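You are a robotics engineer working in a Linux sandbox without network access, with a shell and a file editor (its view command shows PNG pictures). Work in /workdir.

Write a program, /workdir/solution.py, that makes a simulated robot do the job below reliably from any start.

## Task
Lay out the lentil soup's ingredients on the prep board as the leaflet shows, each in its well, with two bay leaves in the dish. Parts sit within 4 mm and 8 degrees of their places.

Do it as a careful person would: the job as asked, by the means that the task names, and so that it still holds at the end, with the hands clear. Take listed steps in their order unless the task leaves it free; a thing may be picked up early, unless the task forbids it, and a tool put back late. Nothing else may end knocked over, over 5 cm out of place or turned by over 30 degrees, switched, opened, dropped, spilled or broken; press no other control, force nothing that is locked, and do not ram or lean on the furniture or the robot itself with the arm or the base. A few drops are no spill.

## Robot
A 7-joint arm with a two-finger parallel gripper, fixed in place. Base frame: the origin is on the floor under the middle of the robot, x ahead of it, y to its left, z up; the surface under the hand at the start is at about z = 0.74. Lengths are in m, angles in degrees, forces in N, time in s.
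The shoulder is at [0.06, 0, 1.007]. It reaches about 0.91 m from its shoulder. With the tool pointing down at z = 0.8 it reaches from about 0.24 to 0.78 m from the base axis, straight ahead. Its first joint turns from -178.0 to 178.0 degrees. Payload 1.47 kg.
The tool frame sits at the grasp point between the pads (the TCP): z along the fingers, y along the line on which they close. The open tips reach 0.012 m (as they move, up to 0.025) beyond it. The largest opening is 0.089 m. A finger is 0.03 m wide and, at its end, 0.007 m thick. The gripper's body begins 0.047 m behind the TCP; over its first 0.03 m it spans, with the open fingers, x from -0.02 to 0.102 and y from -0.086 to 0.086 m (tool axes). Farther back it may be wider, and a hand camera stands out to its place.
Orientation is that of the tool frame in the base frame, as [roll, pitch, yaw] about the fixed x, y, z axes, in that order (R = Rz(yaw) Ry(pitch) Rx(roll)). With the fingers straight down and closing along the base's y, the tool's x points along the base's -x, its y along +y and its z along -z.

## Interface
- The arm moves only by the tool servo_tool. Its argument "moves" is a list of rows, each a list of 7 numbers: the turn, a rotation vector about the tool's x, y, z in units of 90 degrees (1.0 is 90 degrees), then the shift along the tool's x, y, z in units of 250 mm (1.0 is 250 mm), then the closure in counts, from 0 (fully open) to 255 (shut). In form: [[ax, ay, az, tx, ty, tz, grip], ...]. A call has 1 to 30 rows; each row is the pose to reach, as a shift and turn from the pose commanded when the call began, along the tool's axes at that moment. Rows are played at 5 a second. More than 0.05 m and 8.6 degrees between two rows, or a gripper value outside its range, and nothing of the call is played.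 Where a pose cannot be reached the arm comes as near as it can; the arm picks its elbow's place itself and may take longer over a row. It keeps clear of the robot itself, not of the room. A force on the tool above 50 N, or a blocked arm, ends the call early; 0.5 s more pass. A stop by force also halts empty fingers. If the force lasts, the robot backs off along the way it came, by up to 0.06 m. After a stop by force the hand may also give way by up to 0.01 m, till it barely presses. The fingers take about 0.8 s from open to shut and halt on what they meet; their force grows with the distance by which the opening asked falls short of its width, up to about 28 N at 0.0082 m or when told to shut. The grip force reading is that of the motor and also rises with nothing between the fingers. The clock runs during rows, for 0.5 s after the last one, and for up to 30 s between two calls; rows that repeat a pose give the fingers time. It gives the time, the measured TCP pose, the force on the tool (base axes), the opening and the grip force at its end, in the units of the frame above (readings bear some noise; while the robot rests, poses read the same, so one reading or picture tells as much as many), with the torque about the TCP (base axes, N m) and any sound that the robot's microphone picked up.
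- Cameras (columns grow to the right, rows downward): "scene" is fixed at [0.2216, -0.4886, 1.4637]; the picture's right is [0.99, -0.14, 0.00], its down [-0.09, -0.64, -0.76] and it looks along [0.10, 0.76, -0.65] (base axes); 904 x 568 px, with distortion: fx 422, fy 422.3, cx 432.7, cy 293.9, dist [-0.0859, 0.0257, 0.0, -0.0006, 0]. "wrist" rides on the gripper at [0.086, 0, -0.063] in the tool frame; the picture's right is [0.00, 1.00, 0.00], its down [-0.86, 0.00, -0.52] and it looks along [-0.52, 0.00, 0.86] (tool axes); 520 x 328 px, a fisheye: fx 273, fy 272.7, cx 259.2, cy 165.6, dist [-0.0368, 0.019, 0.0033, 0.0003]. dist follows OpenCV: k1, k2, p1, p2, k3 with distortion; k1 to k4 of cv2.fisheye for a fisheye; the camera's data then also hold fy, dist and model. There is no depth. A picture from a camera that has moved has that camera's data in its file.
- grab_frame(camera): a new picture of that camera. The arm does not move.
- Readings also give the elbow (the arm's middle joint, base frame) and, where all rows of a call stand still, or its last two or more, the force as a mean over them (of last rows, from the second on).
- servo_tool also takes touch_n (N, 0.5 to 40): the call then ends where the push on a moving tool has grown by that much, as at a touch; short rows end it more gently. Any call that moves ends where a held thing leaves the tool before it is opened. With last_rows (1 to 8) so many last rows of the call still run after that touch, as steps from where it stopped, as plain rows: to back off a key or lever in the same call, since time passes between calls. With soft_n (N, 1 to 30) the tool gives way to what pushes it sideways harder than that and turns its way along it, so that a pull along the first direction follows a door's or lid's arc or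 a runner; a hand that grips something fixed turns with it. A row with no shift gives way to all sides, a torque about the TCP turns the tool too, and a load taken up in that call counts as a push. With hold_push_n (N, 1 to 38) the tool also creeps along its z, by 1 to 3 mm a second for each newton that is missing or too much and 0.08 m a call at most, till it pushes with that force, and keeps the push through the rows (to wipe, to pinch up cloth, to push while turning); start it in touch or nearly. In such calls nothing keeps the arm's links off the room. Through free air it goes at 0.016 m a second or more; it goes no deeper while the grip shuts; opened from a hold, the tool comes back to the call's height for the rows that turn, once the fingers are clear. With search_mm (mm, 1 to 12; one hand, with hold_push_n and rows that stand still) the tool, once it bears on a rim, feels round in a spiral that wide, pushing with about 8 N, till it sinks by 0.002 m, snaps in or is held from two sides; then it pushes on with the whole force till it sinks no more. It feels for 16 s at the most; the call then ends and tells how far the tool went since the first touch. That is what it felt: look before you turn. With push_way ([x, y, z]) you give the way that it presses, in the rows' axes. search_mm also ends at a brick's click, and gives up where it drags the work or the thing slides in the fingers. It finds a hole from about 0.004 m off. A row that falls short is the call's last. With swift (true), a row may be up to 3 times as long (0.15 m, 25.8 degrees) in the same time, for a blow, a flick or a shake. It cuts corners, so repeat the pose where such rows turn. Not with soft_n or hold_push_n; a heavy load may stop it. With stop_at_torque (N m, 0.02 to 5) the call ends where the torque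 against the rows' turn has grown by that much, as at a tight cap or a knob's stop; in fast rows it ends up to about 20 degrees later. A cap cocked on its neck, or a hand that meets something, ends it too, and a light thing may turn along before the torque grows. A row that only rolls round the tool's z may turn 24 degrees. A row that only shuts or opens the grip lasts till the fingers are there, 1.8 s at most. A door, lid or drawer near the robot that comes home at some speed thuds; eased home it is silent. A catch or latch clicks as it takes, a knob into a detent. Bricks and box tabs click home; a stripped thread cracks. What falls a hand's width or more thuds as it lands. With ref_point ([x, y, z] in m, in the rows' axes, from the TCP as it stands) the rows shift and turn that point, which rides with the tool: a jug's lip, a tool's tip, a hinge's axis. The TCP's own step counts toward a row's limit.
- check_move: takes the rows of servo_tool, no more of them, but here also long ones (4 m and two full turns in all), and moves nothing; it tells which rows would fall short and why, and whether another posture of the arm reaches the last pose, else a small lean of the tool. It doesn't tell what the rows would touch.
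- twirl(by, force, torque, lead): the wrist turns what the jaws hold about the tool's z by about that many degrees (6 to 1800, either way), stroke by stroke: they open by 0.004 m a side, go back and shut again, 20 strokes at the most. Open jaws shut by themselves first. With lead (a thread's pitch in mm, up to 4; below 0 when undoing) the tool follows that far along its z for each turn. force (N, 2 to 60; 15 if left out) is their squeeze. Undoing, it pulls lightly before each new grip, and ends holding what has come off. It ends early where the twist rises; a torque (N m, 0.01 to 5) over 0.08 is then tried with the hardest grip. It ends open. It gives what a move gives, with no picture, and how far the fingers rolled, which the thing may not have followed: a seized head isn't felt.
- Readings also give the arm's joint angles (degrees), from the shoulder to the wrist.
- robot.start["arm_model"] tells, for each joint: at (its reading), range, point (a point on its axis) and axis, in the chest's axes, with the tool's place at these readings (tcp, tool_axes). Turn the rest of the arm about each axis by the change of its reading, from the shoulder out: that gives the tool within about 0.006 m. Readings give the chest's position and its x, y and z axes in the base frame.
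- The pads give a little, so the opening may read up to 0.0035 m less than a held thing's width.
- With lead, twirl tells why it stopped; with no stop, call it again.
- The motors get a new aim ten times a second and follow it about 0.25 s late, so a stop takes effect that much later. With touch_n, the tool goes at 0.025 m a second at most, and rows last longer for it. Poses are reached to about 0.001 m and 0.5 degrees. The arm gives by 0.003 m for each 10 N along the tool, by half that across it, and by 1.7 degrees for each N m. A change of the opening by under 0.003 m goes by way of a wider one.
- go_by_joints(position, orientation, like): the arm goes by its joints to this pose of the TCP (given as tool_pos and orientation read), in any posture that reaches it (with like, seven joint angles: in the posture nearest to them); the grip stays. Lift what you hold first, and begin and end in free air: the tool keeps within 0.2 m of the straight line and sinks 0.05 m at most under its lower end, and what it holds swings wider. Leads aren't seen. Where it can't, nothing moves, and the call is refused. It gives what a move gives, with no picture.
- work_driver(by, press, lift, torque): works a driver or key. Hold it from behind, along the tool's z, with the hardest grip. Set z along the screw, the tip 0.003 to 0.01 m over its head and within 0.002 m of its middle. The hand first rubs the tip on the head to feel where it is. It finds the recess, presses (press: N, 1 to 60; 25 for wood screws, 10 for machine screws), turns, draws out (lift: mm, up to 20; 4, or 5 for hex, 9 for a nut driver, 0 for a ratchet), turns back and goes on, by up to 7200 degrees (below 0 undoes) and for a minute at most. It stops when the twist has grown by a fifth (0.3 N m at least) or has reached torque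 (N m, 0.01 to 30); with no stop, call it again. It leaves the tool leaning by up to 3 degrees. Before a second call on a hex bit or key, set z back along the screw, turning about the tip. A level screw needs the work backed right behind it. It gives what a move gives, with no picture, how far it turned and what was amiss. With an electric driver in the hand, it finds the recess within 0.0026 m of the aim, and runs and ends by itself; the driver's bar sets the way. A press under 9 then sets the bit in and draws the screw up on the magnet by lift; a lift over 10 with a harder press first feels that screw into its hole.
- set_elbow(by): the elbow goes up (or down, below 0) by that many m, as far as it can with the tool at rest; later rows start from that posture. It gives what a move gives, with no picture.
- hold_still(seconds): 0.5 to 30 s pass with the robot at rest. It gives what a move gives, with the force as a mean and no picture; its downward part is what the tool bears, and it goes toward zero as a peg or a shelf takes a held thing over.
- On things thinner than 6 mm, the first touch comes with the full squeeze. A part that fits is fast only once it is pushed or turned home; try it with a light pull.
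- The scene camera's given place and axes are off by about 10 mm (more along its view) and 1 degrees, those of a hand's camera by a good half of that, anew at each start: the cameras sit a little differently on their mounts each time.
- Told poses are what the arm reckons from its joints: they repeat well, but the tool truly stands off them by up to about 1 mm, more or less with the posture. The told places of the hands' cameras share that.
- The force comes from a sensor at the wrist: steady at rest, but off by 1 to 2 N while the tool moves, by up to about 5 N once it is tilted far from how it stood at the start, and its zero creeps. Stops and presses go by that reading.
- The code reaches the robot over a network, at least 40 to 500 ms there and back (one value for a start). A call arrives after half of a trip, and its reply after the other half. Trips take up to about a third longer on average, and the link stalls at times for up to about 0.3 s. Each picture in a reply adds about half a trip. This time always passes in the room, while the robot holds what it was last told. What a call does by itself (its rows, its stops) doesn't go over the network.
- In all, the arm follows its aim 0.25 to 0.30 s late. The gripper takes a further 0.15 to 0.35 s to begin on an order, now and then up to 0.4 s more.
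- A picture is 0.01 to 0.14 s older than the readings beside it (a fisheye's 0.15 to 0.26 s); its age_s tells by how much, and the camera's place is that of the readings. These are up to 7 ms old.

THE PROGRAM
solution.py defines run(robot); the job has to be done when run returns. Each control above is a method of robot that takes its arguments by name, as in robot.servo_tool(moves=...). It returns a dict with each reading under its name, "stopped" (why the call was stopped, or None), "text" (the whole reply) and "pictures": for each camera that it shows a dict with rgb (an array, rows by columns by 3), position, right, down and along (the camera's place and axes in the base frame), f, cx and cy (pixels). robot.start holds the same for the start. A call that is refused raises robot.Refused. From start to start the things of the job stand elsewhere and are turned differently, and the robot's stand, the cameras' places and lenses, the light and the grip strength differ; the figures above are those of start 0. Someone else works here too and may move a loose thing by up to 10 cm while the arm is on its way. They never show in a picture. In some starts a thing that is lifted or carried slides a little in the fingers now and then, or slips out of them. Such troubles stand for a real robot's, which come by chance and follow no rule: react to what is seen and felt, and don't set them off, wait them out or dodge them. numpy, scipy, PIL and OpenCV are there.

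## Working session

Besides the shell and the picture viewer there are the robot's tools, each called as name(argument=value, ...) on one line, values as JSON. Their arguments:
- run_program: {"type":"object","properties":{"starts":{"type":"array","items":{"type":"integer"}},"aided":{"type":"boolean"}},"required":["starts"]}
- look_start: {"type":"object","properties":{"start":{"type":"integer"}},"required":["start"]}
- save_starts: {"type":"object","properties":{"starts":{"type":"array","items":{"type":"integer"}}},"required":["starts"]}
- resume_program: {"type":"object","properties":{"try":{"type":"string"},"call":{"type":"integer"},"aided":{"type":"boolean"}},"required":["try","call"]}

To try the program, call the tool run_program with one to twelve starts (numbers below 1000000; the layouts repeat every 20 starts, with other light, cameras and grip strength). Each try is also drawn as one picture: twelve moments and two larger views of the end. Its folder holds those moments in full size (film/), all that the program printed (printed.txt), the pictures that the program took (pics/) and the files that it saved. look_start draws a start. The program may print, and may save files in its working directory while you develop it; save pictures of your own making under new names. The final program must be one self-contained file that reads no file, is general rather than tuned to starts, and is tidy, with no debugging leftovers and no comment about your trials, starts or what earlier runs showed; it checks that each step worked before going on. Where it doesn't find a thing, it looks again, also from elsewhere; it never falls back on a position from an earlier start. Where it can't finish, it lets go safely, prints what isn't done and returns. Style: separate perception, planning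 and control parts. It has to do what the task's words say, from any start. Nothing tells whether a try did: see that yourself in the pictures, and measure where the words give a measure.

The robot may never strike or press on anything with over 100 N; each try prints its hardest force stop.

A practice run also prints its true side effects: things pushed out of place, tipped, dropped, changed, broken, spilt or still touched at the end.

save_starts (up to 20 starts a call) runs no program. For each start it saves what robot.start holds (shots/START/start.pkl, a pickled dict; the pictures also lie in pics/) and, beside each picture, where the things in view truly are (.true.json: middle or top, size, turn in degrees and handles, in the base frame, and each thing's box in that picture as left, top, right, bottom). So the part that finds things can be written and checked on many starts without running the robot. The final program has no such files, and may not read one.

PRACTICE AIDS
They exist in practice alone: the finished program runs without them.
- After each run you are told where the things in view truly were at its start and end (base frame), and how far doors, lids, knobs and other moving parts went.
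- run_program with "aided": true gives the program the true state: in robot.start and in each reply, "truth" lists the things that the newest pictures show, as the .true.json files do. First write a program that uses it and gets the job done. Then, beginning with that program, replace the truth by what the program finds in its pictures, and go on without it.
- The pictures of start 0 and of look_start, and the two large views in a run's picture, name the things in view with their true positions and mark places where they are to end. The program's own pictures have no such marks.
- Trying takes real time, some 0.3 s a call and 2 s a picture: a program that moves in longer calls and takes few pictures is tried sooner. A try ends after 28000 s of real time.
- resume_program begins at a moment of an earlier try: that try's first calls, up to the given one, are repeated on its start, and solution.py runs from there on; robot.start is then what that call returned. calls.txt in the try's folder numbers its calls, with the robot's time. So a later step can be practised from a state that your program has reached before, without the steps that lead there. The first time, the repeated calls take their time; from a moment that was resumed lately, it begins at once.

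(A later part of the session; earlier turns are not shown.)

```bash
cd /workdir/dev && cat p4_control.py
```

```text
# =============================================================================
# Control: the arm, and the job.
# =============================================================================

class Trouble(Exception):
    """A step didn't go as planned."""


class DeadEnd(Trouble):
    """A trouble that is unlikely to go away with another attempt."""


# What the hand holds: the thing, its pose in the tool's frame, and the move that it was picked up for.
Load = collections.namedtuple("Load", "thing grip move")
LIGHT_GRIP, GRIP_STIFFNESS = 5.0, 28 / 0.0082


class Arm:
    """Moves the tool through poses of the base frame."""

    def __init__(self, robot):
        self.robot, self.reading, self.opening = robot, robot.start, FULL_OPENING

    @property
    def tool(self):
        return tool_pose(self.reading)

    @property
    def width(self):
        return self.reading["gripper_width"]

    @property
    def is_holding(self):
        return self.width > 0.0008 and self.reading["grip_force"] > 1.5

    def play(self, tools, wider=0.0, **options):
        """Plays poses as rows, each with the fingers by so much wider; tells why that was stopped, if it was."""
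        closures = np.clip(255 * (1 - (np.full(len(tools), self.opening) + wider) / FULL_OPENING), 0, 255)
        for first in range(0, len(tools), 30):
            steps = inverse(self.tool) @ np.array(tools[first:first + 30])
            rows = np.c_[turn_vector(steps[:, :3, :3]) / 90, steps[:, :3, 3] / 0.25, closures[first:first + 30]]
            try:
                self.reading = self.robot.servo_tool(moves=rows.tolist(), **options)
            except self.robot.Refused as refusal:
                raise Trouble(f"a move was refused: {refusal}") from refusal
            if self.reading["stopped"]:
                return self.reading["stopped"]
        return None

    def rows(self, stations, step):
        """Poses through these stations, a step apart at most, and two more that let the arm settle."""
        tools = [self.tool]
        for station in stations:
            tools += list(path_steps(tools[-1], station, min(step, 0.02), 3.5))
        kept = [tools[0]]
        for tool, following in zip(tools[1:], tools[2:] + [None]):
            if following is None or np.any(np.greater(gap(kept[-1], following), (step + 1e-4, 7.1))):
                kept.append(tool)
        return kept[1:] + kept[-1:] * 2

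    def go(self, *stations, step=0.04, **options):
        stopped = self.play(self.rows(stations, step), **options)
        if stopped or np.any(np.greater(gap(self.tool, stations[-1]), (0.008, 3))):
            raise Trouble(stopped or "the arm fell short")

    def go_exactly(self, tool):
        for _ in range(3):
            if np.any(np.greater(gap(self.tool, tool), (0.0007, 0.5))):
                self.go(tool, step=0.01)
        if np.any(np.greater(gap(self.tool, tool), (0.003, 2))):
            raise Trouble("the arm doesn't get to its pose")

    def feel(self, tool, force, step):
        """Goes to a pose, or as far as the first touch; tells how far short it ends."""
        stopped = self.play(self.rows([tool], step), touch_n=force)
        if stopped and "left the tool" in stopped:
            raise Trouble(stopped)
        return gap(self.tool, tool)[0]

    def press_down(self, depth, further):
        """Lowers the tool gently, to that depth at most, till it touches; then by a little further."""
        self.feel(shifted(self.tool, -EZ * depth), 1.5, 0.0007)
        self.play(self.rows([shifted(self.tool, -EZ * further)], 0.001))

    def grip(self, opening):
        self.opening = opening
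        if self.play([self.tool]):
            self.reading = self.robot.hold_still(seconds=0.5)

    def close_slowly(self, opening, tool):
        """Narrows the opening row by row, on the way to a pose."""
        count = max(int((self.opening - opening) / 0.0031), 1)
        wider, self.opening = np.linspace(self.opening - opening, 0, count + 1)[1:], opening
        self.play([*blend(self.tool, tool, np.arange(1, count + 3) / (count + 2)), tool], np.r_[wider, 0, 0, 0])

    def squeeze(self, opening):
        """Grips; where that turns out too light, once more and as much tighter as is missing."""
        self.grip(opening)
        missing = LIGHT_GRIP - self.reading["grip_force"]
        if missing > 1.5 and opening > 0:
            self.grip(opening + 0.010)
            self.grip(opening - missing / GRIP_STIFFNESS)

    def swing(self, tool, joints):
        """Goes to a pose by the joints, into the posture nearest to the given one."""
        orientation = Rotation.from_matrix(tool[:3, :3]).as_euler("xyz", degrees=True)
        try:
            self.reading = self.robot.go_by_joints(position=tool[:3, 3].tolist(), orientation=orientation.tolist(),
                                                   like=joints.tolist())
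        except self.robot.Refused:
            pass
        self.go(tool)

    def picture(self, camera):
        return self.robot.grab_frame(camera=camera)["pictures"][camera]


ATTEMPTS, SWEEPS = 8, 3
CLOSE_UP = 0.17  # from how far a single thing is looked at
TOLERANCE, GOOD_ENOUGH = (0.004, 8.0, 8.0), (0.0028, 5.5, 4.0)  # distance, turn and tilt
# The points of the board's frame that the hand looks down on when it searches, round after round.
SURVEY = (((0.31, 0), (-0.32, 0)), ((0, 0),), ((-0.28, -0.12), (0.28, -0.12)), ((0.40, 0.08), (-0.40, 0.08)))


class Job:
    """Finds the kit, and lays its parts out one after the other."""

    def __init__(self, robot):
        self.arm, self.scene, self.reach = Arm(robot), Scene(), Reach(robot.start)
        self.planner, self.load = Planner(self.scene, self.reach), None
        self.calibrated = self.touched = False

    # Looking

    def look(self):
        view = View(self.arm.picture("wrist"), self.scene.camera)
        view.mask_hand(self.arm.tool, self.arm.width)
        if self.calibrated:
            self.scene.track_board(view)
        return view

    def travel(self, tool, opening):
        stations = self.planner.route(self.arm.tool, tool, max(self.arm.opening, opening))
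        self.arm.opening = opening
        self.arm.go(*stations)

    def untangle(self):
        """Where the shoulder has wound itself up, takes the arm back to its plain posture, high over the board."""
        if abs(self.arm.reading["joint angles"][2]) > 70:
            point = apply(self.scene.board, (0, -0.08, 0.25))
            tool = pose(point, hand_rotation(bearing(point)))
            with contextlib.suppress(Trouble):
                self.travel(tool, FULL_OPENING)
            if self.arm.tool[2, 3] > point[2] - 0.04:
                self.arm.swing(tool, self.reach.posture(tool))

    def look_at(self, point, distance, **wishes):
        self.untangle()
        tool = self.planner.viewpoint(point, distance, self.arm.tool, **wishes)
        if tool is None:
            raise Trouble("there is no place to look from")
        self.travel(tool, FULL_OPENING)
        return self.look()

    def look_down(self, x, y=0.0):
        """A picture from above a point of the board's frame."""
        spins = bearing(self.scene.board[:3, 1]) + np.array([0, 180])
        return self.look_at(apply(self.scene.board, (x, y, 0)), 0.26, spins=spins, leans=[CAMERA_SLANT])

    def in_sight(self, thing):
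        return self.planner.viewpoint(thing.middle, CLOSE_UP, self.arm.tool, without=thing) is not None

    def look_round(self, thing):
        """Pictures of a thing from two sides."""
        first = self.look_at(thing.middle, CLOSE_UP, without=thing)
        return [first, self.look_at(thing.middle, CLOSE_UP, away_from=[first.eye - thing.middle], without=thing)]

    def find_board(self):
        """Finds the board in the fixed camera's picture, then measures it with the hand's camera."""
        for aside in (100, 0, 50):
            overview = View(self.arm.picture("scene"), Camera())
            for _, guess in board_candidates(overview, np.array([0.25, 0, BOARD_HEIGHT]), 1.0, 0.008, 3):
                tools = np.array([viewing_pose(guess[:3, 3], 0.28, bearing(guess[:3, 1]) + spin, CAMERA_SLANT)
                                  for spin in (0, 180)])
                strain = self.reach.strain(tools)
                if np.isfinite(strain.min()):
                    self.arm.swing(tools[strain.argmin()], self.reach.posture(tools[strain.argmin()]))
                    view = self.look()
                    self.calibrated = self.scene.spot_board(view, guess) and self.measure_board(view)
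                    if self.calibrated:
                        return
            tool = pose(yaw=aside) @ pose([0.4, 0, 1.05], hand_rotation(0))
            self.arm.swing(tool, self.reach.posture(tool))
        raise Trouble("the prep board isn't found")

    def measure_board(self, view):
        middle = self.scene.board[:3, 3]
        return self.scene.calibrate([view] + [self.look_at(middle, 0.24, spins=bearing(middle) + spin + np.array([-15, 0, 15]))
                                              for spin in (70, -70)])

    def survey(self):
        """Looks over the slate for all things, and closer for those that aren't plain to see."""
        views = [self.look_down(*spot) for spot in SURVEY[0]]
        for thing in self.scene.things:
            fits = [] if thing.in_rack else self.scene.search(thing, views)
            if fits and fits[0].quality > SURE:
                self.scene.adopt(thing, fits[0].place, views, 180)
        for thing in self.scene.things:
            if thing.place is None:
                with contextlib.suppress(Trouble):
                    self.find_leaves() if thing.in_rack else self.find(thing)

    def find_leaves(self):
        """Finds the leaves that stand in the rack; gives the pictures that show them."""
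        rack, leaves = self.scene.rack, [thing for thing in self.scene.parts if thing.in_rack]
        for leaf in leaves:
            leaf.place = None
        for _ in range(2):
            if rack.place is not None:
                spins = bearing(rack.place[:3, 0]) + np.arange(-45, 46, 15)
                faces = [self.look_at(rack.middle + EZ * 0.025, CLOSE_UP, spins=spins + side) for side in (0, 180)]
                if self.scene.examine(rack, faces):
                    for leaf in leaves:
                        self.scene.search_rack(leaf, faces)
                    return faces
            self.find(rack)
        return []

    def find(self, thing):
        """Finds a thing, near its last place or else anywhere; gives the pictures that show it."""
        views = self.find_leaves() if thing.in_rack else []
        if thing.place is not None and self.in_sight(thing):
            views = views or self.look_round(thing)
            if thing.in_rack or self.scene.examine(thing, views):
                return views
        for spots in ((), *SURVEY):
            thing.place, views = None, [self.look_down(*spot) for spot in spots] or views
            guesses = [place for place, quality in self.scene.search(thing, views)[:2] if quality > FAINT]
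            if thing.kind == "leaf" and not spots:
                guesses.append(self.scene.board @ thing.goal)
            for thing.place in guesses:
                if self.in_sight(thing):
                    close = self.look_round(thing)
                    if self.scene.examine(thing, close, SURE):
                        return close
        thing.place = None
        raise DeadEnd("it isn't found")

    # Handling

    def plan(self, thing):
        move = self.planner.move(thing, self.arm.tool)
        if move is None:
            raise DeadEnd("there is no way to hold it")
        return move

    def approach(self, thing):
        """Brings the hand over a thing, sees that all round it is as thought, and gives the move to make."""
        self.untangle()
        move = self.plan(thing)
        for wary in (True, False, False):
            self.travel(self.planner.hover(thing, move), move.opening)
            view, before = self.look(), thing.place
            if not (thing.in_rack or self.scene.follow(thing, view)) or gap(before, thing.place)[0] > 0.004:
                raise Trouble("it isn't where it was")
            gone = self.scene.gone(view, thing) if wary else []
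            if thing.in_rack and self.scene.rack in gone:
                raise Trouble("the rack isn't where it was")
            for other in gone:
                with contextlib.suppress(Trouble):
                    self.find(other)
            move = self.plan(thing)
            if not gone and gap(move.pick, self.arm.tool)[1] < 15 and move.opening == self.arm.opening:
                break
        else:
            self.travel(self.planner.hover(thing, move), move.opening)
        return move

    def take(self, thing, move):
        """Goes down to a thing and grips it."""
        self.arm.go_exactly(self.planner.hover(thing, move))
        if self.arm.feel(move.pick, 6, 0.005) > 0.002:
            raise Trouble("something is in the way")
        self.arm.go_exactly(move.pick)
        if thing.in_rack:  # rising fingers stand a leaning leaf up without jamming it in its slot
            self.arm.go(shifted(move.pick, -EZ * 0.005), step=0.005)
            self.arm.close_slowly(0.006, move.pick)
        elif thing.kind == "leaf":
            self.arm.press_down(0.010, 0.001)
        elif self.scene.in_hand(thing, self.look(), self.arm.tool, move.grip).quality < LIKELY:
            raise Trouble("it isn't between the fingers")
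        self.arm.squeeze(move.hold.squeeze * MM)
        if not self.arm.is_holding or abs(self.arm.width / MM - move.hold.width) > 5.5:
            raise Trouble("the grip is wrong")
        self.load = Load(thing, move.grip, move)

    def carry(self, tool, extra=0.0):
        """Lifts the load and takes it to a pose, slowly enough to stop at a touch."""
        *stations, end = self.planner.route(self.arm.tool, tool, self.arm.width, self.load)
        self.arm.go(shifted(stations[0], EZ * extra), step=0.008)
        self.arm.go(*[shifted(station, EZ * extra) for station in stations], end, step=0.02, touch_n=4)

    def aim(self, move):
        """The tool's pose that sets the load on its target, from a picture that shows both."""
        thing, view = self.load.thing, self.look()
        if not self.arm.is_holding:
            raise Trouble("it has slipped out")
        if thing.kind != "leaf":
            grip, quality = self.scene.in_hand(thing, view, self.arm.tool, self.load.grip)
            if quality < LIKELY:
                raise Trouble("it isn't seen in the hand")
            self.load = self.load._replace(grip=grip)
        return self.scene.board_in([view]) @ move.target @ pose(rotation=turn(EX * -thing.roll)) @ inverse(self.load.grip)

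    def set_down(self, move):
        """Carries the load to its target, lowers it till it touches, and lets go."""
        thing = self.load.thing
        lift, press = (EZ * 0.035, 0.0) if thing.kind == "leaf" else (EZ * (WELL_DEPTH + 0.014), 0.002)
        self.carry(shifted(self.scene.board @ move.target @ inverse(move.grip), lift))
        for offset in (0, 0, *(ring(4) * 1.2 * MM)):
            drop = shifted(self.aim(move), offset)
            self.arm.go(shifted(drop, lift), step=0.01)
            self.arm.go_exactly(shifted(drop, EZ * (WELL_DEPTH + 0.004)))
            if any(self.arm.feel(shifted(drop, -EZ * press), 3, 0.0015) < press + 0.006 for _ in range(2)):
                thing.place, thing.roll = self.scene.board @ (thing.goal if thing.kind == "leaf" else move.target), 0.0
                return self.release(min(move.hold.room * MM, move.opening - move.hold.width * MM))
            self.arm.go(shifted(drop, lift), step=0.01)
        raise Trouble("it doesn't go into its place")

    def slide(self, leaf, target):
        """Draws a flat leaf to a target under the shut fingertips."""
        start, end = self.planner.stroke(leaf, target)
        self.travel(shifted(start, EZ * 0.04), 0.0)
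        self.arm.feel(shifted(start, EZ * 0.008), 3, 0.004)
        self.arm.feel(shifted(start, -EZ * 0.004), 1.5, 0.0007)
        pressed = shifted(self.arm.tool, -EZ * 0.0018)
        self.arm.play(self.arm.rows([pressed, end @ inverse(start) @ pressed], 0.001))
        leaf.place = target
        self.arm.play(self.arm.rows([shifted(self.arm.tool, EZ * 0.008)], 0.002))
        self.arm.go(shifted(self.arm.tool, EZ * 0.05))

    def arrange(self, leaf, board):
        """Slides a leaf in the dish to its place; the other one first, if that is off too and has a freer way."""
        targets = self.planner.leaf_targets(board)
        off = [other for other in targets if np.any(np.greater(gap(other.place, targets[other]), GOOD_ENOUGH[:2]))]
        if not off and gap(leaf.place, board @ leaf.goal)[1] > 90:
            raise DeadEnd("it lies end for end")
        leaf = min(off or [leaf], key=lambda other: self.planner.overlap(other, targets[other]))
        self.slide(leaf, targets[leaf])

    def release(self, room):
        """Opens the fingers by so much, and draws them off what is between them."""
        self.load = None
        self.arm.grip(min(self.arm.width + room, FULL_OPENING))
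        self.arm.go(shifted(self.arm.tool, way_out(self.arm.tool) * 0.025), step=0.005)
        self.arm.go(shifted(self.arm.tool, EZ * 0.04))

    def let_go(self):
        """After trouble: puts back what the hand still holds, and withdraws."""
        room = 0.010
        if self.load:
            thing, grip, pick = self.load.thing, self.load.grip, self.load.move.pick
            with contextlib.suppress(Trouble):
                if self.arm.is_holding:
                    self.carry(shifted(pick, EZ * 0.045), extra=0.035)
                    self.arm.feel(shifted(pick, -EZ * 0.002), 3, 0.003)
            with contextlib.suppress(Trouble):
                if self.arm.is_holding and gap(self.arm.tool, pick)[0] > 0.044:
                    self.arm.feel(shifted(self.arm.tool, -EZ * 0.15), 3, 0.003)
            room = max(room, self.load.move.opening - self.arm.width)
            thing.place, thing.roll = self.scene.settled(thing, self.arm.tool @ grip), 0.0
        with contextlib.suppress(Trouble):
            self.release(room)

    def sits(self, thing, board):
        """Whether a thing, as it was just seen, is in its place on the board as that was seen with it."""
        if thing.kind == "sausage" and self.scene.misfit(thing, board)[0] < GOOD_ENOUGH[0]:
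            spins = bearing(board[:3, 1]) + np.arange(-30, 31, 15)
            self.scene.measure_roll(thing, [self.look_at(thing.middle, 0.19, spins=spins + side, leans=[-24], without=thing)
                                            for side in (0, 180)])
        return np.all(np.less(self.scene.misfit(thing, board), GOOD_ENOUGH)) and not thing.roll

    def still_sits(self, thing, view):
        """Whether a picture of the whole board shows a thing in its place."""
        return self.scene.follow(thing, view) and np.all(self.scene.misfit(thing, self.scene.board) < TOLERANCE)

    def bring(self, thing, board):
        """Moves a thing toward its place."""
        self.touched = True
        if self.scene.in_dish(thing):
            return self.arrange(thing, board)
        if thing.kind == "leaf" and not thing.in_rack and not self.planner.move(thing, self.arm.tool):
            roomy = self.planner.roomy_place(thing)
            if roomy is not None:
                return self.slide(thing, roomy)
        move = self.approach(thing)
        self.take(thing, move)
        self.set_down(move)

    def lay_out(self, thing):
        """Brings one thing to its place; gives what is amiss if that fails."""
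        amiss, dead_ends = None, 0
        doubt = thing.place is None or thing.in_rack or self.scene.misfit(thing, self.scene.board)[0] < 0.02
        for attempt in range(ATTEMPTS + 1):
            try:
                board = self.scene.board_in(self.find(thing)) if doubt else self.scene.board
                if doubt and self.sits(thing, board):
                    return None
                amiss, doubt = "it doesn't sit right", True
                if attempt < ATTEMPTS:
                    self.bring(thing, board)
            except DeadEnd as trouble:
                amiss, doubt, dead_ends = str(trouble), True, dead_ends + 1
                if dead_ends > 1:
                    break
            except Trouble as trouble:
                amiss, doubt = str(trouble), True
                self.let_go()
        return amiss

    def carry_out(self):
        """Does the job; gives what isn't done."""
        self.find_board()
        self.survey()
        faults = {thing: self.lay_out(thing) for thing in self.scene.parts}
        for _ in range(SWEEPS):
            view, self.touched = self.look_down(0), False
            for thing in self.scene.parts:
                if faults[thing] or not self.still_sits(thing, view):
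                    faults[thing] = self.lay_out(thing)
            if not self.touched:
                break
        self.look_down(0)
        return [f"{thing.name}: {fault}" for thing, fault in faults.items() if fault]


def run(robot):
    try:
        faults = Job(robot).carry_out()
    except Trouble as trouble:
        faults = [str(trouble)]
    print("Not done: " + "; ".join(faults) if faults else "All parts are in their places.")
```

```bash
cd /workdir/dev && cat p3_plan.py p3_moves.py
```

```text
# =============================================================================
# Planning: what the hand can reach, what it would touch, and how to hold a thing.
# =============================================================================

FULL_OPENING = 0.0888
CAMERA_PLACE, CAMERA_SLANT = np.array([0.086, 0, -0.063]), 31.0


def tip_reach(opening):
    """How far the fingertips stand beyond the TCP; the fingers swing on links of 55 mm."""
    return np.sqrt(0.055 ** 2 - (opening / 2 - 0.009) ** 2) - 0.030


def hand_boxes(opening):
    """The hand as boxes (low corner, high corner) in the tool frame; the fingers come first."""
    tip, pad = tip_reach(opening), opening / 2
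    boxes = []
    for half_width, thickness, near, far in ((0.015, 0.0075, 0.0, 0.018), (0.015, 0.014, 0.018, 0.038),
                                             (0.017, 0.026, 0.038, 0.052), (0.017, 0.036, 0.052, 0.070)):
        boxes.append(((-half_width, pad, tip - far), (half_width, pad + thickness, tip - near)))
        boxes.append(((-half_width, -pad - thickness, tip - far), (half_width, -pad, tip - near)))
    knuckle = min(pad + 0.049, 0.087)
    boxes += [((-0.008, -knuckle, -0.100), (0.008, knuckle, tip - 0.062)),
              ((-0.024, -0.054, -0.090), (0.024, 0.054, -0.047)),
              ((-0.042, -0.054, -0.290), (0.042, 0.054, -0.090)),
              ((-0.058, -0.020, -0.140), (-0.020, 0.020, -0.078)),
              ((0.068, -0.020, -0.095), (0.112, 0.020, -0.052))]
    return np.array(boxes)


@functools.lru_cache(maxsize=256)
def hand_points(opening):
    """Points on the edges and faces of the hand."""
    points = []
    for low, high in hand_boxes(opening):
        spacing = 0.008 if high[2] > 0.01 else 0.018 if high[2] > -0.085 else 0.05
        axes = [np.linspace(a, b, int(np.ceil((b - a) / spacing)) + 1) for a, b in zip(low, high)]
        grid = np.stack(np.meshgrid(*axes), -1).reshape(-1, 3)
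        points.append(grid[np.any((grid == low) | (grid == high), axis=1)])
    return np.vstack(points)


class Reach:
    """The arm's reach, from the model of its joints."""

    def __init__(self, start):
        model = start["arm_model"]
        axes, origin = np.array(start["chest axes"]).T, np.array(start["chest position"])
        self.at, self.limits = np.array(model["at"]), np.array(model["range"])
        self.points = np.array(model["point"]) @ axes.T + origin
        self.axes = unit(np.array(model["axis"]) @ axes.T)
        self.tool = tool_pose(start)
        self.shoulder, elbow, wrist = self.points[[1, 3, 5]]
        self.length = np.linalg.norm(elbow - self.shoulder) + np.linalg.norm(wrist - elbow)
        offset = apply(inverse(self.tool), wrist)
        self.behind, self.aside = -offset[2], np.hypot(*offset[:2])

    def spare(self, tools):
        """By how much the arm could still stretch at these tool poses."""
        z = tools[..., :3, 2]
        arm = tools[..., :3, 3] - self.behind * z - self.shoulder
        along = np.sum(arm * z, -1)
        across = np.sqrt(np.maximum(np.sum(arm * arm, -1) - along ** 2, 0))
        return self.length - np.hypot(along, across - self.aside)

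    def strain(self, tools):
        """A cost that grows near the limits of the arm and is infinite beyond them."""
        spare, roll = self.spare(tools), np.abs(wrist_roll(tools))
        lean = angle_between(tools[..., :3, 2], -EZ)
        cost = np.maximum(0.035 - spare, 0) / 0.015 + np.maximum(roll - 115, 0) / 20 + (lean / 25) ** 2
        return np.where((spare > 0.008) & (roll < 158) & (lean < 62), cost, np.inf)

    def posture(self, tool):
        """Joint angles for a tool pose, with the elbow up and over the line to the tool."""
        joints = np.array([bearing(tool[:3, 3]), 10, 0, 100, 0, 70, -wrist_roll(tool)], float)
        for _ in range(60):
            chain, points, axes = np.eye(4), [], []
            for point, axis, angle in zip(self.points, self.axes, joints - self.at):
                points.append(apply(chain, point))
                axes.append(chain[:3, :3] @ axis)
                rotation = turn(axis * angle)
                chain = chain @ pose(point - rotation @ point, rotation)
            now = chain @ self.tool
            error = np.r_[tool[:3, 3] - now[:3, 3], 0.3 * np.radians(turn_vector(tool[:3, :3] @ now[:3, :3].T))]
            jacobian = np.vstack([np.cross(axes, now[:3, 3] - points).T, 0.3 * np.transpose(axes)])
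            jacobian[:, 2] = 0
            step = jacobian.T @ np.linalg.solve(jacobian @ jacobian.T + 1e-4 * np.eye(6), error)
            joints = np.clip(joints + np.clip(np.degrees(step), -20, 20), *self.limits.T)
        return joints


def tool_pose(reading):
    return pose(reading["tool_pos"], Rotation.from_euler("xyz", reading["orientation"], degrees=True).as_matrix())


# How a kind of thing is held (mm): the point to pinch; the lines along which the fingers may close and the
# leans that they may have about them; its width there; the opening that squeezes it enough; how much wider
# they open to let go; how far beyond that point the fingertips reach, at most and at least; and how far they
# keep over the ground.
Hold = collections.namedtuple("Hold", "point lines leans width squeeze room cover least_cover ground_gap")
ALL_ROUND, ANY_LEAN, SOME_LEAN = ring(36)[:18], range(-56, 57, 8), range(-24, 25, 6)
TIN_HOLD = Hold((0, 0, 5), ALL_ROUND, ANY_LEAN, 40, 0, 10, 9.5, -1, 1.8)
HOLDS = {
    "jar": Hold((0, 0, 17), ALL_ROUND, ANY_LEAN, 56, 0, 10, 15, 6, 2),
    "coriander": TIN_HOLD,
    "cumin": TIN_HOLD,
    "oregano": TIN_HOLD,
    "tomato": Hold((0, 0, -1), ALL_ROUND, ANY_LEAN, 52, 47.2, 12, 10, 3, 1),
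    "onion": Hold((0, 0, 1), ALL_ROUND, ANY_LEAN, 50, 46.2, 10, 10, 3, 1),
    "potato": Hold((0, 0, 0), [EY], ANY_LEAN, 43, 38.5, 10, 10, 2, 1),
    "squash": Hold((0, 0, 0), [EY], SOME_LEAN, 38, 35.2, 10, 9, 5, -1),
    "sausage": Hold((0, 2.5, 0), [EY], SOME_LEAN, 28, 25.2, 2, 4, 1, 0.3),
    "dish": Hold((0, 0, 1.5), ring(36), [0], 6, 0, 10, 0, -2, 0.5),
    "leaf": Hold((12, 0, 0), [EZ], range(-16, 17, 8), 2, 0, 6, 0, -1, 1)}
FLAT_LEAF_HOLD = Hold((0, 0, 0), [EY], [0], 20.5, 18, 4, -5, -6, 0)  # from there the fingertips feel their way down
DISH_WALL = (0.0405, 18.0)  # where the dish is pinched: the wall's radius, and the fingers' slant
LEANING_ROOM = 0.010  # how much wider the fingers come down round a leaf that leans in its slot
# A leaf from the rack is let go aslant with its stalk down, so that it falls flat on its place; one that was
# picked up flat is let go at the least of these heights at which the fingers are clear of the dish.
LEAF_RELEASE = pose([-0.0252, 0.0006, 0], turn(EY * -45)) @ pose([0.030, 0, 0])
FLAT_LEAF_HEIGHTS = np.array([0.005, 0.009, 0.013, 0.017, 0.023])

# What a move may come down to, from the best to the last resort: how much wider than the thing the fingers
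# come down, how far they keep from other things, and whether odd holds and stopovers will do.
Terms = collections.namedtuple("Terms", "room margin makeshift")
TERMS = (Terms(0.020, 0.004, False), Terms(0.008, 0.004, False), Terms(0.020, 0.004, True),
         Terms(0.008, 0.004, True), Terms(0.006, 0.002, True))

# One move of a thing: the opening and the tool's pose at the pick, the thing's pose in the tool's frame, and its
# target on the board.
Move = collections.namedtuple("Move", "hold opening pick grip target")


def hold_along(thing, lines):
    """The hold of a ball-like thing along other lines than its usual ones."""
    hold, width = HOLDS[thing.kind], np.ptp(thing.shape.spots @ lines[0]) / MM
    return hold._replace(point=(0, 0, 0), lines=lines, width=width, squeeze=width - hold.width + hold.squeeze)


def holds_of(thing, makeshift):
    """How a thing can be held as it lies now; a potato that has rolled is pinched along the axis of that roll."""
    if thing.kind == "leaf" and not thing.in_rack:
        return [FLAT_LEAF_HOLD]
    holds = [HOLDS[thing.kind]]
    if thing.kind == "potato" and thing.tilt > 15:
        holds = [hold_along(thing, [heading(bearing(thing.place[2, :3]) + side) for side in (90, 80, 100)])]
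    if makeshift and thing.shape.dots:
        holds += [hold_along(thing, [line]) for line in ring(24)[:12] @ thing.place[:3, :3] if abs(line[2]) < 0.8]
    return holds


def grasps(thing, hold, place):
    """The tool's poses, in the thing's frame, at which it can be pinched."""
    tools, down = [], -place[2, :3]
    for across in hold.lines:
        point, along = np.array(hold.point) * MM, unit(down - (down @ across) * across)
        if thing.kind == "dish":
            slant = turn(np.cross(EZ, across) * DISH_WALL[1])
            point, along, across = point + across * DISH_WALL[0], slant @ -EZ, slant @ across
        for lean, y in itertools.product(hold.leans, (across, -across)):
            z = turn(across * lean) @ along
            tcp = point + z * (hold.cover * MM - tip_reach(hold.width * MM))
            tools.append(pose(tcp, np.c_[np.cross(y, z), y, z]))
    return np.array(tools)


def drawn_back(tools, distances):
    """The tool's poses, moved back along the fingers."""
    tools = tools.copy()
    tools[:, :3, 3] -= tools[:, :3, 2] * np.reshape(distances, (-1, 1))
    return tools


def way_out(tool):
    """The most upward direction in which the fingers can slide off what is between them."""
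    return unit(EZ - tool[2, 1] * tool[:3, 1])


def viewing_pose(point, distance, spin, lean, stretch=0):
    """The tool's pose at which the camera looks at a point; the stretch leans the fingers away from the base."""
    rotation = hand_rotation(0, stretch, bearing(point)) @ FINGERS_DOWN @ hand_rotation(spin, lean, spin)
    return pose(point - rotation @ (CAMERA_PLACE + distance * turn(EY * -CAMERA_SLANT) @ EZ), rotation)


class Planner:
    """Chooses grasps, viewpoints and routes."""

    def __init__(self, scene, reach):
        self.scene, self.reach = scene, reach

    @staticmethod
    def crowding(terrain, tools, opening, least):
        """A cost that grows as the hand comes near to things, and is infinite within the least margin of any."""
        points = carried(tools, hand_points(opening))
        cost = np.where(terrain.headroom(points).min(1) < -1.5 * MM, np.inf, 0)
        for margin, price in ((least, np.inf), (0.008, 2.0), (0.014, 0.7)):
            cost += np.where(terrain.headroom(points, margin, False).min(1) < 0.7 * margin, price, 0)
        return cost

    @staticmethod
    def targets(thing):
        """Where a thing may be let go, in the board's frame, each with a price; dear ones need a second move."""
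        if thing.in_rack:
            return [(thing.goal @ LEAF_RELEASE, 0)]
        if thing.kind == "leaf":
            return [(shifted(thing.goal, EZ * height), height / MM) for height in FLAT_LEAF_HEIGHTS]
        return [(thing.goal @ pose(yaw=yaw), abs(yaw) / 40 if thing.is_round else (yaw != 0) * (8 + abs(yaw) / 10))
                for yaw in (range(-180, 180, 10) if WELLS[thing.name][4] else [0])]

    def stopovers(self, thing):
        """Targets from which a second move is easier: on the free slate, or a ball-like thing's well at any tilt."""
        here, spots, tilts = inverse(self.scene.board) @ thing.place, [], [0, thing.tilt]
        points = level_grid(-EZ * BOARD_THICKNESS, np.subtract(SLATE_HALF, 0.07), 0.02).reshape(-1, 3)
        terrain, raised = self.scene.terrain(thing), apply(self.scene.board, points + EZ * MM)
        free = [terrain.headroom(raised, margin) > 0 for margin in (0.05, 0.07, 0.09)]
        prices = np.where(free[0], 80 - 5 * np.sum(free, 0) + np.linalg.norm(points - here[:3, 3], axis=1) / 0.05, np.inf)
        while np.isfinite(prices.min()) and len(spots) < 3:
            spots.append((points[prices.argmin()], prices.min()))
            prices[np.linalg.norm(points - spots[-1][0], axis=1) < 0.1] = np.inf
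        if thing.shape.dots:
            spots.append((np.r_[thing.goal[:2, 3], -WELL_DEPTH], 30))
            tilts += [tilt for tilt in (20, 40, 70, 90) if tilt < thing.tilt - 15]
        targets = []
        for (spot, price), tilt in itertools.product(spots, tilts):
            righted = turn(unit(np.cross(here[:3, 2], EZ)) * (thing.tilt - tilt)) @ here[:3, :3]
            middle = spot - EZ * np.min(thing.shape.spots @ righted[2])
            if thing.tilt - tilt > 10 or np.linalg.norm(middle - here[:3, 3]) > 0.02:
                targets += [(pose(middle, rotation), price + tilt / 3 + abs(bearing(rotation[:, 0])) / 60)
                            for rotation in turn(np.outer(range(0, 360, 15), EZ)) @ righted]
        return targets

    def move(self, thing, tool):
        """The best move of a thing toward its goal, with the hand now at this pose; None if there is none."""
        terrain = self.scene.terrain(thing)
        for terms in TERMS:
            targets = self.targets(thing) + (self.stopovers(thing) if terms.makeshift and thing.kind != "leaf" else [])
            best = None, np.inf
            for hold in holds_of(thing, terms.makeshift):
                best = self.better_move(best, thing, hold, targets, terms, terrain, tool)
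            if best[0]:
                return best[0]
        return None

    def better_move(self, best, thing, hold, targets, terms, terrain, tool):
        """The best move with this hold, and its cost, if that beats the given ones; else those."""
        place = min(self.scene.slots(), key=lambda slot: gap(slot, thing.place)[0]) if thing.in_rack else thing.place
        (targets, prices), width = map(np.array, zip(*targets)), hold.width * MM
        opening = round(min(width + terms.room + LEANING_ROOM * thing.in_rack, FULL_OPENING), 4)
        release = round(width + min(hold.room * MM, terms.room), 4)
        tools, give = grasps(thing, hold, place), (hold.cover - hold.least_cover) * MM
        picks, drops = place @ tools, self.scene.board @ targets[:, None] @ tools
        crowded = np.minimum(*(self.crowding(terrain, drawn_back(picks, back), opening, terms.margin) for back in (0, give)))
        near = np.linalg.norm(tool[:3, 3] - thing.middle) < 0.12
        bounds = (self.reach.strain(picks) + self.reach.strain(picks + np.outer([0, 0, 0.05, 0], [0, 0, 0, 1]))
                  + near * np.linalg.norm(picks[:, :3, :3] - tool[:3, :3], axis=(1, 2)) * 4
                  + np.where(np.isinf(crowded), np.inf, 0) + self.reach.strain(drops) + prices[:, None])
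        tips = np.array([(x, side * (width / 2 + y), tip_reach(width))
                         for x in (-0.015, 0.015) for side in (-1, 1) for y in (0, 0.007)])
        for batch in np.array_split(np.argsort(bounds, axis=None), bounds.size // 120 + 1):
            target, grasp = np.unravel_index(batch, bounds.shape)
            if bounds[target[0], grasp[0]] >= best[1]:
                break
            ends = picks[grasp], drops[target, grasp]
            back = np.max([(hold.ground_gap * MM - terrain.clear_of_ground(carried(end, tips)).min(1))
                           / np.maximum(-end[:, 2, 2], 0.1) for end in ends], axis=0, initial=0)
            pick, drop = (drawn_back(end, back) for end in ends)
            cost = (bounds[target, grasp] + np.where(back > give, np.inf, back / 0.003)
                    + self.crowding(terrain, pick, opening, terms.margin)
                    + self.crowding(terrain, drop, release, terms.margin))
            index = cost.argmin()
            if cost[index] < best[1]:
                best = Move(hold, opening, pick[index], inverse(pick[index]) @ place, targets[target[index]]), cost[index]
        return best

    def roomy_place(self, leaf):
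        """A pose near a flat leaf, on the same level, at which the fingers have room round it; None if none is."""
        terrain, shifts = self.scene.terrain(leaf), level_grid(np.zeros(3), (0.06, 0.06), 0.01).reshape(-1, 3)
        places = np.array([shifted(leaf.place, shift) for shift in shifts])
        track = np.linspace(apply(leaf.place, leaf.shape.corners), carried(places, leaf.shape.corners), 6)
        cost = np.linalg.norm(shifts, axis=1) / 0.02 + np.min([
            self.reach.strain(places @ tool) + self.crowding(terrain, places @ tool, 0.045, 0.006)
            for tool in grasps(leaf, FLAT_LEAF_HOLD, leaf.place)], axis=0)
        cost[np.abs(terrain.headroom(track)).max((0, 2)) > 0.007] = np.inf
        return places[cost.argmin()] if np.isfinite(cost.min()) else None

    def leaf_targets(self, board):
        """Where the leaves in the dish are to be slid; beside the other, a leaf has no room to turn end for end."""
        targets = {leaf: board @ leaf.goal for leaf in self.scene.leaves if self.scene.in_dish(leaf)}
        return {leaf: target @ pose(yaw=180 * (len(targets) > 1 and gap(leaf.place, target)[1] > 120))
                for leaf, target in targets.items()}

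    def overlap(self, leaf, target):
        """How much of the other leaf lies where this one is to go."""
        return sum(covers(leaf.shape, target, apply(other.place, other.shape.spots)).mean()
                   for other in self.scene.leaves if other is not leaf and self.scene.in_dish(other))

    def stroke(self, leaf, target):
        """The tool's poses at the ends of a stroke that slides a leaf to a target under the shut fingertips."""
        ends, spot = (leaf.place, target), np.zeros(3)
        if self.scene.in_dish(leaf):
            spot[0] = np.clip(apply(inverse(leaf.place), self.scene.dish.middle)[0], -0.012, 0.012)
        strokes = [np.array([pose([*apply(end, spot)[:2], leaf.middle[2] + tip_reach(0)],
                                  hand_rotation(bearing(end[:3, 0]) + spin)) for end in ends]) for spin in (0, 180)]
        return min(strokes, key=lambda tools: self.reach.strain(tools).sum() + np.ptp(wrist_roll(tools)) / 30)

    def hover(self, thing, move):
        """The pose from which the hand looks at a thing before it goes down to it."""
        top = apply(thing.place, thing.shape.corners)[:, 2].max()
        out = way_out(move.pick)
        return shifted(move.pick, out * max(0.05, (top + 0.04 - move.pick[2, 3]) / out[2]))

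    def viewpoint(self, point, distance, tool, spins=range(0, 360, 15), leans=(0,), away_from=(), without=None):
        """A pose from which the camera sees a point, from another side than the given directions."""
        terrain = self.scene.terrain(without)
        ways = np.array(list(itertools.product((distance, distance + 0.04), spins, leans, (0, 15, 30))))
        tools = np.array([viewing_pose(point, *way) for way in ways])
        eyes = carried(tools, CAMERA_PLACE[None])[:, 0]
        cost = (self.reach.strain(tools) + np.abs(wrist_roll(tools) - wrist_roll(tool)) / 150 + ways[:, 3] / 8
                + np.linalg.norm(eyes - point, axis=1) / 0.04 + 3 * terrain.hidden(point + 0.01 * EZ, eyes)
                + sum(np.maximum(45 - angle_between(eyes - point, other), 0) / 8 for other in away_from)
                + np.where(self.scene.terrain().headroom(carried(tools, hand_points(FULL_OPENING)), 0.02).min(1) < 0.02,
                           np.inf, 0))
        return tools[cost.argmin()] if np.isfinite(cost.min()) else None

    def route(self, start, end, opening, load=None):
        """Tool poses from start to end.  An empty hand goes over all things; a load is kept low, and led round them."""
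        line = np.concatenate([start[None], path_steps(start, end, 0.015, 7)])
        span, shares = end[:3, 3] - start[:3, 3], np.linspace(0, np.pi, len(line))
        points, bends, margin, floor = hand_points(opening), [(0, 0)], 0.014, -np.inf
        if load:
            points = np.vstack([points, apply(load.grip, load.thing.shape.spots[:200])])
            bends = itertools.product(np.linspace(-0.24, 0.24, 7), (0, -0.08, 0.08))
            margin = 0.012
        elif np.hypot(*span[:2]) > 0.03:
            floor = self.scene.board[2, 3] + 0.11
        terrain, routes = self.scene.terrain(load and load.thing), []
        for bulge, wiggle in bends:
            tools = line.copy()
            tools[:, :3, 3] += np.outer(bulge * np.sin(shares) + wiggle * np.sin(2 * shares), np.cross(EZ, span))
            along = np.r_[0, np.cumsum(np.linalg.norm(np.diff(tools[:, :2, 3], axis=0), axis=1))]
            needed = np.maximum(tools[:, 2, 3] + margin - terrain.headroom(carried(tools, points), margin).min(1), floor)
            slack = np.maximum(np.abs(along - along[:, None]) - 0.015, 0)
            tools[:, 2, 3] = np.maximum(tools[:, 2, 3], np.max(needed - 0.8 * slack, axis=1))
            stray = box_distance(apply(terrain.into, tools[:, :3, 3]), np.subtract(SLATE_HALF, 0.05))
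            cost = (np.mean(tools[:, 2, 3] - line[:, 2, 3]) + 0.01) * (along[-1] + 0.05)
            routes.append((cost + max(stray.max() - max(stray[0], stray[-1], 0), 0)
                           + np.any(self.reach.spare(tools) < 0.004), tools))
        return [*min(routes, key=lambda route: route[0])[1], end]
```

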